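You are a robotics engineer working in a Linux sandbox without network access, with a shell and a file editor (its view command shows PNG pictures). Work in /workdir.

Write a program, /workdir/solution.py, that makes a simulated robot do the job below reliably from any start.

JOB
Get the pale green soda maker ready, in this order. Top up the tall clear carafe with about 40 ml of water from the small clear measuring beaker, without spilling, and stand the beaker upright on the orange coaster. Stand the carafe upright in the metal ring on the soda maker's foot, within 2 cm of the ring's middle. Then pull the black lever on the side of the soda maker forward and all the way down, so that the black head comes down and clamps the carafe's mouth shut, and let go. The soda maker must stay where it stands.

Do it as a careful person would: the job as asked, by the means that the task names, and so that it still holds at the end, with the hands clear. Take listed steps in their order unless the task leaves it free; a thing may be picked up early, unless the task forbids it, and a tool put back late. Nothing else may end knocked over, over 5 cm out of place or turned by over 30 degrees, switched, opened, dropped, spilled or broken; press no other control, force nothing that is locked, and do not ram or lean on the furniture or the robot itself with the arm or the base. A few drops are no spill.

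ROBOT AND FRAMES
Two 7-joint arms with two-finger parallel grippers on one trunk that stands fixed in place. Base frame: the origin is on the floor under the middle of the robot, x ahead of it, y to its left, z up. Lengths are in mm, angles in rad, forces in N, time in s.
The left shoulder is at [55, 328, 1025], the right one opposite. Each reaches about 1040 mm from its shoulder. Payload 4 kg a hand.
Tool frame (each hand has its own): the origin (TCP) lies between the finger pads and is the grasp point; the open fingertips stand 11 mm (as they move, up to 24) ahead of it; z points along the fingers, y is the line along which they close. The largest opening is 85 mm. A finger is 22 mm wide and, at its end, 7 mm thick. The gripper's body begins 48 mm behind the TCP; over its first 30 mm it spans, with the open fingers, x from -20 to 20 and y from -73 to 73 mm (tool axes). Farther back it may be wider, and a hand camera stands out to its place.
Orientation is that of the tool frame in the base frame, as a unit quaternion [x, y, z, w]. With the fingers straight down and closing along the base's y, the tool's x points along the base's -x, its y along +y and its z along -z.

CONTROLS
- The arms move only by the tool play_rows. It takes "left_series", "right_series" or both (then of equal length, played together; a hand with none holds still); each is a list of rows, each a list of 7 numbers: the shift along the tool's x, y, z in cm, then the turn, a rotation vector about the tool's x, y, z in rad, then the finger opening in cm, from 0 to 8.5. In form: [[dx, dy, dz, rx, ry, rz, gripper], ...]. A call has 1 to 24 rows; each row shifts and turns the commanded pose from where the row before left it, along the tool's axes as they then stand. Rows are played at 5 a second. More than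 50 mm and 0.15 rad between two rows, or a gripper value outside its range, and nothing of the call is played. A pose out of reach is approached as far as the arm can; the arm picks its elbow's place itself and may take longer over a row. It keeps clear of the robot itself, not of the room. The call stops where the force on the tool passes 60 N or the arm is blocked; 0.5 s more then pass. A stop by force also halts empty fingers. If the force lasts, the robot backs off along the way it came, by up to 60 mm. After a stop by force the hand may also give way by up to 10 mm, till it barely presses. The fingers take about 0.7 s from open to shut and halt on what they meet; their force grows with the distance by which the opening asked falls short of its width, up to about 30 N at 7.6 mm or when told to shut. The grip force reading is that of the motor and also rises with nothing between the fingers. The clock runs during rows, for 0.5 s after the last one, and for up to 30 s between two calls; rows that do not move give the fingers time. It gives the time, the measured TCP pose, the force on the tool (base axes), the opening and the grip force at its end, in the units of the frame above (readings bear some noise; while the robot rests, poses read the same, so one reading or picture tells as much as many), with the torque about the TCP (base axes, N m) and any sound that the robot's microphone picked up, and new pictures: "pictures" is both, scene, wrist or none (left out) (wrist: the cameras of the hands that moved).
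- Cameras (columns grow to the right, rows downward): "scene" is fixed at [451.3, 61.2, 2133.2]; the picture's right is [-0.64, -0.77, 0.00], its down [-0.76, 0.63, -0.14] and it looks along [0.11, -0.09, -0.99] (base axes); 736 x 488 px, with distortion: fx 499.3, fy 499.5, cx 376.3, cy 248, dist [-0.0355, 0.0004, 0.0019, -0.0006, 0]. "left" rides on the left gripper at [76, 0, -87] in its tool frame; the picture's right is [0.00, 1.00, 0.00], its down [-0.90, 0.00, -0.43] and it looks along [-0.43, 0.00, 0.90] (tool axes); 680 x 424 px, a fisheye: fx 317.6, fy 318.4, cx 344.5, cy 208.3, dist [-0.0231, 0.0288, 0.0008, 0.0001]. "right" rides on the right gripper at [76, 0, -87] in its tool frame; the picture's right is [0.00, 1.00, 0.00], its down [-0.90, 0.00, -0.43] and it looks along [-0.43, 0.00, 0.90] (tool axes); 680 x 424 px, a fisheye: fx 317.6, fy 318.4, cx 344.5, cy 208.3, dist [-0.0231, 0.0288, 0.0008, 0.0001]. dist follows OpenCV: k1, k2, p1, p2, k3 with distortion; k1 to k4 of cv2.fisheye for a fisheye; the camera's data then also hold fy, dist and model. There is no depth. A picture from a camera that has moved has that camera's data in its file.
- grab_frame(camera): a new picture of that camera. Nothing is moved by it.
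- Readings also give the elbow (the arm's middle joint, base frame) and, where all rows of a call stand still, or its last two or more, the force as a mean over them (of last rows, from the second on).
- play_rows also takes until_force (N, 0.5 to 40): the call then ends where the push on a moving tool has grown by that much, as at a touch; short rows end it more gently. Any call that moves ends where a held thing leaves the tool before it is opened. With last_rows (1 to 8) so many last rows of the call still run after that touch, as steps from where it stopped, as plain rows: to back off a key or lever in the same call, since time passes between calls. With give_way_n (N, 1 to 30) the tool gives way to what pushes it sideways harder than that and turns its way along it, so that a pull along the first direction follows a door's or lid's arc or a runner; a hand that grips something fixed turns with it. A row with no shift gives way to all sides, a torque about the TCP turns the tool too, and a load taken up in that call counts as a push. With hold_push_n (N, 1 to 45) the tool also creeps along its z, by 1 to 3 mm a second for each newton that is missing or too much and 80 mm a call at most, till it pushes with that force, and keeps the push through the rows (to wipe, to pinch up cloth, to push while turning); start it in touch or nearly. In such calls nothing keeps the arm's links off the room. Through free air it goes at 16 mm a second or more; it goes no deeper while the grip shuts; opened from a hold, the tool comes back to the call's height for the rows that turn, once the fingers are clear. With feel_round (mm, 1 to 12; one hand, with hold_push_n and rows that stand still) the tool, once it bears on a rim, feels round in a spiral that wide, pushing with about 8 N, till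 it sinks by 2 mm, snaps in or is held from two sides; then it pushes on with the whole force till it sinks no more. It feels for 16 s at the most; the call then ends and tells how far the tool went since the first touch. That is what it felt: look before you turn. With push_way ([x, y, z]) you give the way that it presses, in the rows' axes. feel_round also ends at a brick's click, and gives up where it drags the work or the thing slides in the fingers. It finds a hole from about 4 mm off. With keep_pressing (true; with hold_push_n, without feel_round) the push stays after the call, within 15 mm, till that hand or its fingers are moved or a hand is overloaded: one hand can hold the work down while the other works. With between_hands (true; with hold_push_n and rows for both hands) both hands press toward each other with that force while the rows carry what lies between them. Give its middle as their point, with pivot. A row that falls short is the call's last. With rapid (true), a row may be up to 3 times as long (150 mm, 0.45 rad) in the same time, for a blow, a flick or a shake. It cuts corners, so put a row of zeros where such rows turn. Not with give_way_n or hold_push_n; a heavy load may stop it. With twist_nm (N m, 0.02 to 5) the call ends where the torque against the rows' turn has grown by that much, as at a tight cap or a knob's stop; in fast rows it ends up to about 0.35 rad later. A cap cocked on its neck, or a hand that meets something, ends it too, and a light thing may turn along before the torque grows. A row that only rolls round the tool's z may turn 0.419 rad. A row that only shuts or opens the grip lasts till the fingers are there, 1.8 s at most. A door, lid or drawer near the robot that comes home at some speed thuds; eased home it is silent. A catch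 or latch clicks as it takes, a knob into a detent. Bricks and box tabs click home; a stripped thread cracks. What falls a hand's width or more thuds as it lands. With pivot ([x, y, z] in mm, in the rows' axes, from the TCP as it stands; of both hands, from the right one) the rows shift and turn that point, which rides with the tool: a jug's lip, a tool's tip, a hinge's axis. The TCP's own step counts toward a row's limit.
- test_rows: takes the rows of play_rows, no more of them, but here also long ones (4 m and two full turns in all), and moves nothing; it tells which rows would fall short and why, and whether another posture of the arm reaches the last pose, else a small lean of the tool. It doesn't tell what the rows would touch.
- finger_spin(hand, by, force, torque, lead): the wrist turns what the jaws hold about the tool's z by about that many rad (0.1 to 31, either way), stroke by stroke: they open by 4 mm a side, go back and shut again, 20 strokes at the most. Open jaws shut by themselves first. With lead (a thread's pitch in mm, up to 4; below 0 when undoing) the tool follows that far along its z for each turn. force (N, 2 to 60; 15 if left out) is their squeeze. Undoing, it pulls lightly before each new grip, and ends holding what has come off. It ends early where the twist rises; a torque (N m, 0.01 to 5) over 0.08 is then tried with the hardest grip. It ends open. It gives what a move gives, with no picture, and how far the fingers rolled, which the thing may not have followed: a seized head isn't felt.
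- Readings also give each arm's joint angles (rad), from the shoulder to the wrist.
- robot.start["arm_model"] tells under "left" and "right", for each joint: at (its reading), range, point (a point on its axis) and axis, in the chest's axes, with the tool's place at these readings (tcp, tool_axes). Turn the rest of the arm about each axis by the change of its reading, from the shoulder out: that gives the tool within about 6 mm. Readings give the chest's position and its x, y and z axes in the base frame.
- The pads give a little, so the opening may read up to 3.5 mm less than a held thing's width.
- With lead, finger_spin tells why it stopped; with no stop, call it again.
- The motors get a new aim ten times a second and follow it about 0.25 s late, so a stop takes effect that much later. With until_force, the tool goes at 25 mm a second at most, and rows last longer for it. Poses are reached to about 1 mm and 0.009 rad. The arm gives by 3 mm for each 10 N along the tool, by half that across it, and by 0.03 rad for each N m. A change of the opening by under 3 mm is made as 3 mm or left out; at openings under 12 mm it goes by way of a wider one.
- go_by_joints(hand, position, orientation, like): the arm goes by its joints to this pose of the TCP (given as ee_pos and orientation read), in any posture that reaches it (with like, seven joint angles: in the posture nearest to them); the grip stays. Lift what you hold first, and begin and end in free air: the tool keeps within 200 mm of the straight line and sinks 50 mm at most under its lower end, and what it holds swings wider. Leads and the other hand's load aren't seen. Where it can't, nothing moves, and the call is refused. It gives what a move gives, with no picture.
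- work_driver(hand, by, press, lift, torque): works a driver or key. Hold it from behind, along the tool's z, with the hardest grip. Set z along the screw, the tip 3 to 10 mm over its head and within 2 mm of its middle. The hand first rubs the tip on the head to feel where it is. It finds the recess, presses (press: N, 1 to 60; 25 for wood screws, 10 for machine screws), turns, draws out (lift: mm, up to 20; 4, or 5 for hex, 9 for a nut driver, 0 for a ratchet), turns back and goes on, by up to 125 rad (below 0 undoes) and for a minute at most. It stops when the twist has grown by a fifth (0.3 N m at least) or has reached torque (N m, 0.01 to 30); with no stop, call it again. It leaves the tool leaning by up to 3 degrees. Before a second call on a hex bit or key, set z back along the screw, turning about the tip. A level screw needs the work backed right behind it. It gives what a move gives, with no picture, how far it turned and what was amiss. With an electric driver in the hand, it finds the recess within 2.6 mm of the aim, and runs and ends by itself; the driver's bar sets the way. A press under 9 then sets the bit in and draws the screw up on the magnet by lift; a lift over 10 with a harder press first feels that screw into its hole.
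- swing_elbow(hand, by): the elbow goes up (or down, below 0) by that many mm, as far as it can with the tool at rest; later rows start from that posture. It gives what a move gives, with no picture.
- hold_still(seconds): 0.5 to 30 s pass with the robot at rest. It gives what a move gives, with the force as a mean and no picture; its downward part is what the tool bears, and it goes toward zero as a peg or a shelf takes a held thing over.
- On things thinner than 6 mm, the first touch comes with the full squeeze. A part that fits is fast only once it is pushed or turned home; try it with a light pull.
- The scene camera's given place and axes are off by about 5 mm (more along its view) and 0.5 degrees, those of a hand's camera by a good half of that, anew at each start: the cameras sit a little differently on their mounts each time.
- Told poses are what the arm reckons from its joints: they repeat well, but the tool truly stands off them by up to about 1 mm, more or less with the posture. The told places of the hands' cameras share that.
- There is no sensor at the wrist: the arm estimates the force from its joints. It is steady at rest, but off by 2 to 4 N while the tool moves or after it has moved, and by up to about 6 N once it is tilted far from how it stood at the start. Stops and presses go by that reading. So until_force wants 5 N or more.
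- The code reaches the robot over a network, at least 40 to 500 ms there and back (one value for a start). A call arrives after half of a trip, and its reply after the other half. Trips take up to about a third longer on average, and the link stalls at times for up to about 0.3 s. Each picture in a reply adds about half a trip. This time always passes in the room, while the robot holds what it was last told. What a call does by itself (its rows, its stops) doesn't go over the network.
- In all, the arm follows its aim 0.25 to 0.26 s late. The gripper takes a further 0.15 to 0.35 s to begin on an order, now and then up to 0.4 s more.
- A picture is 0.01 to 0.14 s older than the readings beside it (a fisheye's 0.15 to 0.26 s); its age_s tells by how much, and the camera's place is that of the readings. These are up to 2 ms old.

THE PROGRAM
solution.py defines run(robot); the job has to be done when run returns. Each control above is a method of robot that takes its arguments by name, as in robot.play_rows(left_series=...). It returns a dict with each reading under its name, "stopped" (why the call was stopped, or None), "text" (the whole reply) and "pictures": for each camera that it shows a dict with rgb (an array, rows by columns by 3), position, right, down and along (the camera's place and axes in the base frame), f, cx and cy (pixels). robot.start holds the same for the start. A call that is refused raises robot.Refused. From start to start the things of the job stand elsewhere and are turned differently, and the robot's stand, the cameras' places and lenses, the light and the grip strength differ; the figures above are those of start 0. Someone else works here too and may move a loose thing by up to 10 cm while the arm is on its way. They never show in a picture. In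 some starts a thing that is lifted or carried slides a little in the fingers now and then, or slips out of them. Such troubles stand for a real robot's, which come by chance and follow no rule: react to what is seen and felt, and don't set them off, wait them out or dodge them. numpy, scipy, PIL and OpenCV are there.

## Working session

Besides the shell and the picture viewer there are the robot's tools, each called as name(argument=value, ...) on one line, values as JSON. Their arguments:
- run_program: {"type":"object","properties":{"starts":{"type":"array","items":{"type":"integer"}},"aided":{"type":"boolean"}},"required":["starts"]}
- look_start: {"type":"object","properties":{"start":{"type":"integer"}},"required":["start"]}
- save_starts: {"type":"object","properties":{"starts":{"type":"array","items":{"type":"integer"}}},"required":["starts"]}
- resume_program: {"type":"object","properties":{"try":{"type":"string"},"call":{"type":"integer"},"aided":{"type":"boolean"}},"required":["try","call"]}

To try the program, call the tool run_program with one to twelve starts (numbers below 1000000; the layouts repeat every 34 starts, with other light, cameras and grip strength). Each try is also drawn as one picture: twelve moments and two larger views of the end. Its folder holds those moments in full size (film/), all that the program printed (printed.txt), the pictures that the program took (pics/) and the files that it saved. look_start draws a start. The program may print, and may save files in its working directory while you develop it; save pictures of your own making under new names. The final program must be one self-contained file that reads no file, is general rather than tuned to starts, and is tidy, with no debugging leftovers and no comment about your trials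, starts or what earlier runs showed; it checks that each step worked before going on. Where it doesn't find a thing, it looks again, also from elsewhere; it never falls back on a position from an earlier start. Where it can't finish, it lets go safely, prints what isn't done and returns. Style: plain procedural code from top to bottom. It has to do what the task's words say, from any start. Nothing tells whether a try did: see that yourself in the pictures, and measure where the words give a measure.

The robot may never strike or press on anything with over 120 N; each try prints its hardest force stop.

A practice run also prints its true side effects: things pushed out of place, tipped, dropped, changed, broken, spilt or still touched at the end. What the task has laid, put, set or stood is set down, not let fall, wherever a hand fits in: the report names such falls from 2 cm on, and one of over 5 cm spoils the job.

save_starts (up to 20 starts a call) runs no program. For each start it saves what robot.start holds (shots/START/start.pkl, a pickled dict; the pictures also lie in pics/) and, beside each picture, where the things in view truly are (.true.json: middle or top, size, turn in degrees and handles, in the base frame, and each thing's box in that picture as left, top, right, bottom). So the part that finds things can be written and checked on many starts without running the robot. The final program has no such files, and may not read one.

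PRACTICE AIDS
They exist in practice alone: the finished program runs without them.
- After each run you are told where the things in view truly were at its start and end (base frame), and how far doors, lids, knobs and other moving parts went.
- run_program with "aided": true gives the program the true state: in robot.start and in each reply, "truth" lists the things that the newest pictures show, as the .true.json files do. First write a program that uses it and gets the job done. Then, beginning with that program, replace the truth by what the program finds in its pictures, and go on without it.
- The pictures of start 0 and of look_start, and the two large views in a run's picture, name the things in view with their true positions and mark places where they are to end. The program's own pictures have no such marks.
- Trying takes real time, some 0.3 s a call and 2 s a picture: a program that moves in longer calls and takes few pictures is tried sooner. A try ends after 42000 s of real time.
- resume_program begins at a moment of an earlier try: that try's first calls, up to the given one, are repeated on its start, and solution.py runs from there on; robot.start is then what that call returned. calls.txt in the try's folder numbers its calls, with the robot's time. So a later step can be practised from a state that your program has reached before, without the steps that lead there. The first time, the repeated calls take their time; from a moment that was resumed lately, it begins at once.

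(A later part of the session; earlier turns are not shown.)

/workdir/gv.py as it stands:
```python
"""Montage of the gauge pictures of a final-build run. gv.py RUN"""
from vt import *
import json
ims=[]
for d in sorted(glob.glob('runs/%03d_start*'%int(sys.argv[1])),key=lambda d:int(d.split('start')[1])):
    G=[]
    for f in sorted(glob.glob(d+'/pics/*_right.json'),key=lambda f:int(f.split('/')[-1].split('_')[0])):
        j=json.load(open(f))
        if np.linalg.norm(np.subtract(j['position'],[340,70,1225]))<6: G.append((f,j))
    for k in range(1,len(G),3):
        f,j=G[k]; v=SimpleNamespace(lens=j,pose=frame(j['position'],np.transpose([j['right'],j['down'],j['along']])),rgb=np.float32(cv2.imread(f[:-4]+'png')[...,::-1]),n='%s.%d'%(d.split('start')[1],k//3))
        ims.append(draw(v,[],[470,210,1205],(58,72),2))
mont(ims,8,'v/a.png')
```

run_program(starts=[71,72,73,74,75,76])

```text
start 71: the program ran to its end; ended at 484 s after 241 calls; force stops 0; side effects: none; picture: runs/045_start71/film.png
truly, at the start (base frame, mm): small measuring beaker middle [646.0, 57.0, 945.0], turned -148.0 degrees; soda carafe middle [563.0, -71.0, 1007.0], turned 96.0 degrees; cork coaster middle [823.0, 49.0, 913.0], turned 131.0 degrees; soda maker stand top [755.0, -110.0, 926.0], turned -90.0 degrees; soda maker clamp lever middle [770.0, -164.0, 1268.0], turned to 0.1 degrees (shut 0.0, open 85.0); white milk pitcher middle [570.0, -200.0, 972.0], turned -90.0 degrees; strawberry middle [550.0, -438.0, 929.0], turned -154.0 degrees; strawberry middle [581.0, -397.0, 929.0], turned 86.0 degrees; blue berry dish middle [580.0, -420.0, 921.0], turned 90.0 degrees; yellow pasta dish middle [615.0, 270.0, 936.0], turned 90.0 degrees; strawberry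 middle [604.0, -430.0, 930.0], turned -29.0 degrees; pasta die ring middle [689.0, 270.0, 1035.0], turned to 60.0 degrees (shut 0.0, open 60.0); pasta maker start button middle [701.0, 225.0, 1123.0], slid to -0.0 (shut 0.0, open 3.0); blender speed dial middle [717.0, -420.0, 995.0], turned to 0.0 degrees (shut 0.0, open 120.0); flour crock middle [610.0, 610.0, 965.0], turned -90.0 degrees; soda maker head middle [755.0, -110.0, 1182.0], slid to 0.2 (shut 0.0, open 53.0)
truly, at the end (base frame, mm): small measuring beaker middle [842.0, 53.0, 951.0], turned -167.0 degrees; soda carafe middle [751.0, -110.0, 1023.0], turned 78.0 degrees; cork coaster middle [823.0, 49.0, 913.0], turned 131.0 degrees; soda maker clamp lever middle [730.0, -164.0, 1235.0], turned to 85.0 degrees (shut 0.0, open 85.0); white milk pitcher middle [570.0, -200.0, 972.0], turned -90.0 degrees; pasta maker start button middle [701.0, 225.0, 1123.0], slid to -0.0 (shut 0.0, open 3.0); pasta die ring middle [689.0, 270.0, 1035.0], turned to 60.0 degrees (shut 0.0, open 60.0); yellow pasta dish middle [615.0, 270.0, 936.0], turned 90.0 degrees; soda maker head middle [752.0, -110.0, 1130.0], slid to 51.9 (shut 0.0, open 53.0); strawberry middle [581.0, -397.0, 929.0], turned 86.0 degrees; soda maker gas button middle [777.0, -111.0, 1274.0], slid to -0.0 (shut 0.0, open 8.0); strawberry middle [550.0, -438.0, 929.0], turned -154.0 degrees; blue berry dish middle [580.0, -420.0, 921.0], turned 90.0 degrees; strawberry middle [604.0, -430.0, 930.0], turned -29.0 degrees; blender speed dial middle [717.0, -420.0, 995.0], turned to 0.0 degrees (shut 0.0, open 120.0)
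truly, parts that move: soda maker clamp lever turns from 0 (shut) to 85 (open) degrees: 0.1 at the start, 0.1 to 85 on the way, 85 at the end; pasta die ring turns from 0 (shut) to 60 (open) degrees: 60 at the start, 60 to 60 on the way, 60 at the end; pasta maker start button slides from 0 (shut) to 3 (open) mm: -0 at the start, -0 to -0 on the way, -0 at the end; blender speed dial turns from 0 (shut) to 120 (open) degrees: 0 at the start, 0 to 0 on the way, 0 at the end; soda maker head slides from 0 (shut) to 53 (open) mm: 0.2 at the start, 0.2 to 51.9 on the way, 51.9 at the end; soda maker gas button slides from 0 (shut) to 8 (open) mm: -0 at the start, -0 to -0 on the way, -0 at the end; pasta maker lid turns from 0 (shut) to 98 (open) degrees: -0 at the start, -0 to -0 on the way, -0 at the end; cutlery top drawer slides from 0 (shut) to 445 (open) mm: 0 at the start, 0 to 0 on the way, 0 at the end
Done: about 38 ml added, beaker on the coaster, carafe clamped in the ring.

start 72: the program ran to its end; ended at 524 s after 234 calls; force stops 0; side effects: none; picture: runs/045_start72/film.png
truly, at the start (base frame, mm): small measuring beaker middle [640.0, 170.0, 945.0], turned 180.0 degrees; soda carafe middle [571.0, 57.0, 1007.0], turned -121.0 degrees; cork coaster middle [881.0, 130.0, 913.0], turned 147.0 degrees; soda maker stand top [805.0, -60.0, 926.0], turned -90.0 degrees; soda maker clamp lever middle [820.0, -114.0, 1268.0], turned to 0.1 degrees (shut 0.0, open 85.0); strawberry middle [600.0, -388.0, 929.0], turned -154.0 degrees; strawberry middle [631.0, -347.0, 929.0], turned 86.0 degrees; blue berry dish middle [630.0, -370.0, 921.0], turned 90.0 degrees; white milk pitcher middle [620.0, -150.0, 972.0], turned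 -90.0 degrees; strawberry middle [654.0, -380.0, 930.0], turned -29.0 degrees; yellow pasta dish middle [665.0, 320.0, 936.0], turned 90.0 degrees; pasta die ring middle [739.0, 320.0, 1035.0], turned to 60.0 degrees (shut 0.0, open 60.0); pasta maker start button middle [751.0, 275.0, 1123.0], slid to -0.0 (shut 0.0, open 3.0); blender speed dial middle [767.0, -370.0, 995.0], turned to 0.0 degrees (shut 0.0, open 120.0)
truly, at the end (base frame, mm): small measuring beaker middle [900.0, 120.0, 951.0], turned -179.0 degrees; soda carafe middle [802.0, -62.0, 1023.0], turned -137.0 degrees; cork coaster middle [881.0, 130.0, 913.0], turned 147.0 degrees; soda maker stand top [803.0, -62.0, 926.0], turned -91.0 degrees; soda maker clamp lever middle [781.0, -115.0, 1235.0], turned to 85.0 degrees (shut 0.0, open 85.0); white milk pitcher middle [620.0, -150.0, 972.0], turned -90.0 degrees; pasta maker start button middle [751.0, 275.0, 1123.0], slid to -0.0 (shut 0.0, open 3.0); pasta die ring middle [739.0, 320.0, 1035.0], turned to 60.0 degrees (shut 0.0, open 60.0); strawberry middle [600.0, -388.0, 929.0], turned -154.0 degrees; strawberry middle [631.0, -347.0, 929.0], turned 86.0 degrees; yellow pasta dish middle [665.0, 320.0, 936.0], turned 90.0 degrees; blue berry dish middle [630.0, -370.0, 921.0], turned 90.0 degrees; strawberry middle [654.0, -380.0, 930.0], turned -29.0 degrees
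truly, parts that move: soda maker clamp lever turns from 0 (shut) to 85 (open) degrees: 0.1 at the start, 0.1 to 85 on the way, 85 at the end; pasta die ring turns from 0 (shut) to 60 (open) degrees: 60 at the start, 60 to 60 on the way, 60 at the end; pasta maker start button slides from 0 (shut) to 3 (open) mm: -0 at the start, -0 to -0 on the way, -0 at the end; blender speed dial turns from 0 (shut) to 120 (open) degrees: 0 at the start, 0 to 0 on the way, 0 at the end; soda maker head slides from 0 (shut) to 53 (open) mm: 0.2 at the start, 0.2 to 51.9 on the way, 51.9 at the end; soda maker gas button slides from 0 (shut) to 8 (open) mm: -0 at the start, -0 to -0 on the way, -0 at the end; pasta maker lid turns from 0 (shut) to 98 (open) degrees: -0 at the start, -0 to -0 on the way, -0 at the end; cutlery top drawer slides from 0 (shut) to 445 (open) mm: 0 at the start, 0 to 0 on the way, 0 at the end
Done: about 39 ml added, beaker on the coaster, carafe clamped in the ring.

start 73: the program ran to its end; ended at 540 s after 256 calls; force stops 0; side effects: none; picture: runs/045_start73/film.png
truly, at the start (base frame, mm): small measuring beaker middle [461.0, 149.0, 945.0], turned 69.0 degrees; soda carafe middle [465.0, 32.0, 1007.0], turned 163.0 degrees; cork coaster middle [766.0, 99.0, 913.0], turned 44.0 degrees; soda maker stand top [705.0, -60.0, 926.0], turned -90.0 degrees; soda maker clamp lever middle [720.0, -114.0, 1268.0], turned to 0.1 degrees (shut 0.0, open 85.0); strawberry middle [500.0, -388.0, 929.0], turned -154.0 degrees; strawberry middle [531.0, -347.0, 929.0], turned 86.0 degrees; blue berry dish middle [530.0, -370.0, 921.0], turned 90.0 degrees; strawberry middle [554.0, -380.0, 930.0], turned -29.0 degrees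; yellow pasta dish middle [565.0, 320.0, 936.0], turned 90.0 degrees; white milk pitcher middle [520.0, -150.0, 972.0], turned -90.0 degrees; pasta die ring middle [639.0, 320.0, 1035.0], turned to 60.0 degrees (shut 0.0, open 60.0); pasta maker start button middle [651.0, 275.0, 1123.0], slid to -0.0 (shut 0.0, open 3.0); blender speed dial middle [667.0, -370.0, 995.0], turned to 0.0 degrees (shut 0.0, open 120.0); blender jug middle [760.0, -395.0, 1163.0], turned -90.0 degrees; blender drive middle [760.0, -370.0, 1056.0], turned to 0.0 degrees (shut 0.0, open 180.0)
truly, at the end (base frame, mm): small measuring beaker middle [786.0, 99.0, 951.0], turned 180.0 degrees; soda carafe middle [701.0, -61.0, 1023.0], turned 131.0 degrees; cork coaster middle [766.0, 99.0, 913.0], turned 44.0 degrees; soda maker clamp lever middle [680.0, -115.0, 1235.0], turned to 85.0 degrees (shut 0.0, open 85.0); pasta maker start button middle [651.0, 275.0, 1123.0], slid to -0.0 (shut 0.0, open 3.0); white milk pitcher middle [520.0, -150.0, 972.0], turned -90.0 degrees; pasta die ring middle [639.0, 320.0, 1035.0], turned to 60.0 degrees (shut 0.0, open 60.0); yellow pasta dish middle [565.0, 320.0, 936.0], turned 90.0 degrees; strawberry middle [531.0, -347.0, 929.0], turned 86.0 degrees; strawberry middle [500.0, -388.0, 929.0], turned -154.0 degrees; soda maker head middle [702.0, -61.0, 1130.0], slid to 51.9 (shut 0.0, open 53.0); soda maker gas button middle [727.0, -62.0, 1274.0], slid to -0.0 (shut 0.0, open 8.0); blue berry dish middle [530.0, -370.0, 921.0], turned 90.0 degrees; strawberry middle [554.0, -380.0, 930.0], turned -29.0 degrees; blender speed dial middle [667.0, -370.0, 995.0], turned to 0.0 degrees (shut 0.0, open 120.0); blender lid middle [760.0, -370.0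, 1272.0], turned -90.0 degrees
truly, parts that move: soda maker clamp lever turns from 0 (shut) to 85 (open) degrees: 0.1 at the start, 0.1 to 85 on the way, 85 at the end; pasta die ring turns from 0 (shut) to 60 (open) degrees: 60 at the start, 60 to 60 on the way, 60 at the end; pasta maker start button slides from 0 (shut) to 3 (open) mm: -0 at the start, -0 to -0 on the way, -0 at the end; blender speed dial turns from 0 (shut) to 120 (open) degrees: 0 at the start, 0 to 0 on the way, 0 at the end; blender drive turns from 0 (shut) to 180 (open) degrees: 0 at the start, 0 to 0 on the way, 0 at the end; soda maker head slides from 0 (shut) to 53 (open) mm: 0.2 at the start, 0.2 to 51.9 on the way, 51.9 at the end; soda maker gas button slides from 0 (shut) to 8 (open) mm: -0 at the start, -0 to -0 on the way, -0 at the end; pasta maker lid turns from 0 (shut) to 98 (open) degrees: -0 at the start, -0 to -0 on the way, -0 at the end
Done: about 36 ml added, beaker on the coaster, carafe clamped in the ring.

start 74: the program ran to its end; ended at 450 s after 244 calls; force stops 0; side effects: none; picture: runs/045_start74/film.png
truly, at the start (base frame, mm): small measuring beaker middle [580.0, 79.0, 945.0], turned -60.0 degrees; soda carafe middle [468.0, 15.0, 1007.0], turned 1.0 degrees; cork coaster middle [794.0, 81.0, 913.0], turned 110.0 degrees; soda maker stand top [705.0, -110.0, 926.0], turned -90.0 degrees; soda maker clamp lever middle [720.0, -164.0, 1268.0], turned to 0.1 degrees (shut 0.0, open 85.0); white milk pitcher middle [520.0, -200.0, 972.0], turned -90.0 degrees; strawberry middle [500.0, -438.0, 929.0], turned -154.0 degrees; strawberry middle [531.0, -397.0, 929.0], turned 86.0 degrees; blue berry dish middle [530.0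, -420.0, 921.0], turned 90.0 degrees; yellow pasta dish middle [565.0, 270.0, 936.0], turned 90.0 degrees; strawberry middle [554.0, -430.0, 930.0], turned -29.0 degrees; pasta die ring middle [639.0, 270.0, 1035.0], turned to 60.0 degrees (shut 0.0, open 60.0); pasta maker start button middle [651.0, 225.0, 1123.0], slid to -0.0 (shut 0.0, open 3.0); blender speed dial middle [667.0, -420.0, 995.0], turned to 0.0 degrees (shut 0.0, open 120.0); flour crock middle [560.0, 610.0, 965.0], turned -90.0 degrees; blender jug middle [760.0, -445.0, 1163.0], turned -90.0 degrees
truly, at the end (base frame, mm): small measuring beaker middle [811.0, 79.0, 951.0], turned -150.0 degrees; soda carafe middle [703.0, -111.0, 1023.0], turned -32.0 degrees; cork coaster middle [794.0, 81.0, 913.0], turned 110.0 degrees; soda maker clamp lever middle [683.0, -164.0, 1235.0], turned to 85.0 degrees (shut 0.0, open 85.0); pasta maker start button middle [651.0, 225.0, 1123.0], slid to -0.0 (shut 0.0, open 3.0); white milk pitcher middle [520.0, -200.0, 972.0], turned -90.0 degrees; pasta die ring middle [639.0, 270.0, 1035.0], turned to 60.0 degrees (shut 0.0, open 60.0); yellow pasta dish middle [565.0, 270.0, 936.0], turned 90.0 degrees; soda maker head middle [704.0, -110.0, 1130.0], slid to 51.9 (shut 0.0, open 53.0); soda maker gas button middle [729.0, -110.0, 1274.0], slid to -0.0 (shut 0.0, open 8.0); strawberry middle [531.0, -397.0, 929.0], turned 86.0 degrees; strawberry middle [500.0, -438.0, 929.0], turned -154.0 degrees; blue berry dish middle [530.0, -420.0, 921.0], turned 90.0 degrees; strawberry middle [554.0, -430.0, 930.0], turned -29.0 degrees; blender speed dial middle [667.0, -420.0, 995.0], turned to 0.0 degrees (shut 0.0, open 120.0); blender lid middle [760.0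, -420.0, 1272.0], turned -90.0 degrees
truly, parts that move: soda maker clamp lever turns from 0 (shut) to 85 (open) degrees: 0.1 at the start, 0.1 to 85 on the way, 85 at the end; pasta die ring turns from 0 (shut) to 60 (open) degrees: 60 at the start, 60 to 60 on the way, 60 at the end; pasta maker start button slides from 0 (shut) to 3 (open) mm: -0 at the start, -0 to -0 on the way, -0 at the end; blender speed dial turns from 0 (shut) to 120 (open) degrees: 0 at the start, 0 to 0 on the way, 0 at the end; soda maker head slides from 0 (shut) to 53 (open) mm: 0.2 at the start, 0.2 to 51.9 on the way, 51.9 at the end; soda maker gas button slides from 0 (shut) to 8 (open) mm: -0 at the start, -0 to -0 on the way, -0 at the end; pasta maker lid turns from 0 (shut) to 98 (open) degrees: -0 at the start, -0 to -0 on the way, -0 at the end; cutlery top drawer slides from 0 (shut) to 445 (open) mm: 0 at the start, 0 to 0 on the way, 0 at the end
Done: about 40 ml added, beaker on the coaster, carafe clamped in the ring.

start 75: the program ran to its end; ended at 575 s after 275 calls; force stops 0; side effects: none; picture: runs/045_start75/film.png
truly, at the start (base frame, mm): small measuring beaker middle [592.0, 231.0, 945.0], turned 14.0 degrees; soda carafe middle [555.0, 118.0, 1007.0], turned 159.0 degrees; cork coaster middle [830.0, 149.0, 913.0], turned -119.0 degrees; soda maker stand top [755.0, -10.0, 926.0], turned -90.0 degrees; soda maker clamp lever middle [770.0, -64.0, 1268.0], turned to 0.1 degrees (shut 0.0, open 85.0); strawberry middle [550.0, -338.0, 929.0], turned -154.0 degrees; strawberry middle [581.0, -297.0, 929.0], turned 86.0 degrees; blue berry dish middle [580.0, -320.0, 921.0], turned 90.0 degrees; strawberry middle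 [604.0, -330.0, 930.0], turned -29.0 degrees; yellow pasta dish middle [615.0, 370.0, 936.0], turned 90.0 degrees; pasta maker start button middle [701.0, 325.0, 1123.0], slid to -0.0 (shut 0.0, open 3.0); pasta die ring middle [689.0, 370.0, 1035.0], turned to 60.0 degrees (shut 0.0, open 60.0); white milk pitcher middle [570.0, -100.0, 972.0], turned -90.0 degrees; blender speed dial middle [717.0, -320.0, 995.0], turned to 0.0 degrees (shut 0.0, open 120.0); blender jug middle [810.0, -345.0, 1163.0], turned -90.0 degrees
truly, at the end (base frame, mm): small measuring beaker middle [813.0, 140.0, 951.0], turned 29.0 degrees; soda carafe middle [753.0, -11.0, 1023.0], turned 129.0 degrees; cork coaster middle [830.0, 149.0, 913.0], turned -119.0 degrees; soda maker stand top [752.0, -12.0, 926.0], turned -90.0 degrees; soda maker clamp lever middle [731.0, -66.0, 1235.0], turned to 85.0 degrees (shut 0.0, open 85.0); pasta maker start button middle [701.0, 325.0, 1123.0], slid to -0.0 (shut 0.0, open 3.0); white milk pitcher middle [570.0, -100.0, 972.0], turned -90.0 degrees; strawberry middle [550.0, -338.0, 929.0], turned -154.0 degrees; pasta die ring middle [689.0, 370.0, 1035.0], turned to 60.0 degrees (shut 0.0, open 60.0); strawberry middle [581.0, -297.0, 929.0], turned 86.0 degrees; blue berry dish middle [580.0, -320.0, 921.0], turned 90.0 degrees; yellow pasta dish middle [615.0, 370.0, 936.0], turned 90.0 degrees; strawberry middle [604.0, -330.0, 930.0], turned -29.0 degrees; blender speed dial middle [717.0, -320.0, 995.0], turned to 0.0 degrees (shut 0.0, open 120.0); blender lid middle [810.0, -320.0, 1272.0], turned -90.0 degrees; soda maker head middle [752.0, -12.0, 1130.0], slid to 51.9 (shut 0.0, open 53.0)
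truly, parts that move: soda maker clamp lever turns from 0 (shut) to 85 (open) degrees: 0.1 at the start, 0.1 to 85 on the way, 85 at the end; pasta maker start button slides from 0 (shut) to 3 (open) mm: -0 at the start, -0 to -0 on the way, -0 at the end; pasta die ring turns from 0 (shut) to 60 (open) degrees: 60 at the start, 60 to 60 on the way, 60 at the end; blender speed dial turns from 0 (shut) to 120 (open) degrees: 0 at the start, 0 to 0 on the way, 0 at the end; soda maker head slides from 0 (shut) to 53 (open) mm: 0.2 at the start, 0.2 to 51.9 on the way, 51.9 at the end; soda maker gas button slides from 0 (shut) to 8 (open) mm: -0 at the start, -0 to -0 on the way, -0 at the end; pasta maker lid turns from 0 (shut) to 98 (open) degrees: -0 at the start, -0 to -0 on the way, -0 at the end; cutlery top drawer slides from 0 (shut) to 445 (open) mm: 0 at the start, 0 to 0 on the way, 0 at the end
Done: about 36 ml added, beaker on the coaster, carafe clamped in the ring.

start 76: the program ran to its end; ended at 487 s after 248 calls; force stops 0; side effects: none; picture: runs/045_start76/film.png
truly, at the start (base frame, mm): small measuring beaker middle [612.0, 217.0, 945.0], turned -170.0 degrees; soda carafe middle [624.0, 51.0, 1007.0], turned 143.0 degrees; cork coaster middle [830.0, 161.0, 913.0], turned -76.0 degrees; soda maker stand top [805.0, -10.0, 926.0], turned -90.0 degrees; soda maker clamp lever middle [820.0, -64.0, 1268.0], turned to 0.1 degrees (shut 0.0, open 85.0); strawberry middle [600.0, -338.0, 929.0], turned -154.0 degrees; strawberry middle [631.0, -297.0, 929.0], turned 86.0 degrees; blue berry dish middle [630.0, -320.0, 921.0], turned 90.0 degrees; strawberry middle [654.0, -330.0, 930.0], turned -29.0 degrees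; yellow pasta dish middle [665.0, 370.0, 936.0], turned 90.0 degrees; white milk pitcher middle [620.0, -100.0, 972.0], turned -90.0 degrees; pasta maker start button middle [751.0, 325.0, 1123.0], slid to -0.0 (shut 0.0, open 3.0); pasta die ring middle [739.0, 370.0, 1035.0], turned to 60.0 degrees (shut 0.0, open 60.0); blender speed dial middle [767.0, -320.0, 995.0], turned to 0.0 degrees (shut 0.0, open 120.0)
truly, at the end (base frame, mm): small measuring beaker middle [850.0, 159.0, 951.0], turned -179.0 degrees; soda carafe middle [803.0, -10.0, 1023.0], turned 128.0 degrees; cork coaster middle [830.0, 161.0, 913.0], turned -76.0 degrees; soda maker stand top [804.0, -10.0, 926.0], turned -90.0 degrees; soda maker clamp lever middle [783.0, -64.0, 1235.0], turned to 85.0 degrees (shut 0.0, open 85.0); white milk pitcher middle [620.0, -100.0, 972.0], turned -90.0 degrees; pasta maker start button middle [751.0, 325.0, 1123.0], slid to -0.0 (shut 0.0, open 3.0); strawberry middle [600.0, -338.0, 929.0], turned -154.0 degrees; strawberry middle [631.0, -297.0, 929.0], turned 86.0 degrees; pasta die ring middle [739.0, 370.0, 1035.0], turned to 60.0 degrees (shut 0.0, open 60.0); blue berry dish middle [630.0, -320.0, 921.0], turned 90.0 degrees; yellow pasta dish middle [665.0, 370.0, 936.0], turned 90.0 degrees; strawberry middle [654.0, -330.0, 930.0], turned -29.0 degrees
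truly, parts that move: soda maker clamp lever turns from 0 (shut) to 85 (open) degrees: 0.1 at the start, 0.1 to 85 on the way, 85 at the end; pasta maker start button slides from 0 (shut) to 3 (open) mm: -0 at the start, -0 to -0 on the way, -0 at the end; pasta die ring turns from 0 (shut) to 60 (open) degrees: 60 at the start, 60 to 60 on the way, 60 at the end; blender speed dial turns from 0 (shut) to 120 (open) degrees: 0 at the start, 0 to 0 on the way, 0 at the end; soda maker head slides from 0 (shut) to 53 (open) mm: 0.2 at the start, 0.2 to 51.9 on the way, 51.9 at the end; soda maker gas button slides from 0 (shut) to 8 (open) mm: -0 at the start, -0 to -0 on the way, -0 at the end; pasta maker lid turns from 0 (shut) to 98 (open) degrees: -0 at the start, -0 to -0 on the way, -0 at the end; cutlery top drawer slides from 0 (shut) to 445 (open) mm: 0 at the start, 0 to 0 on the way, 0 at the end
Done: about 40 ml added, beaker on the coaster, carafe clamped in the ring.
```

```bash
cd /workdir && export OMP_NUM_THREADS=1 OPENBLAS_NUM_THREADS=1 && python gv.py 45 && python -c "
import cv2,numpy as np
ims=[]
for s in range(71,77):
    im=cv2.imread(f'runs/045_start{s}/film.png')[600:,640:]; cv2.putText(im,str(s),(5,25),0,0.9,(0,255,255),2); ims.append(im)
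cv2.imwrite('v/b.png',np.vstack([np.hstack(ims[:3]),np.hstack(ims[3:])]))"
```

```text
(no output)
```

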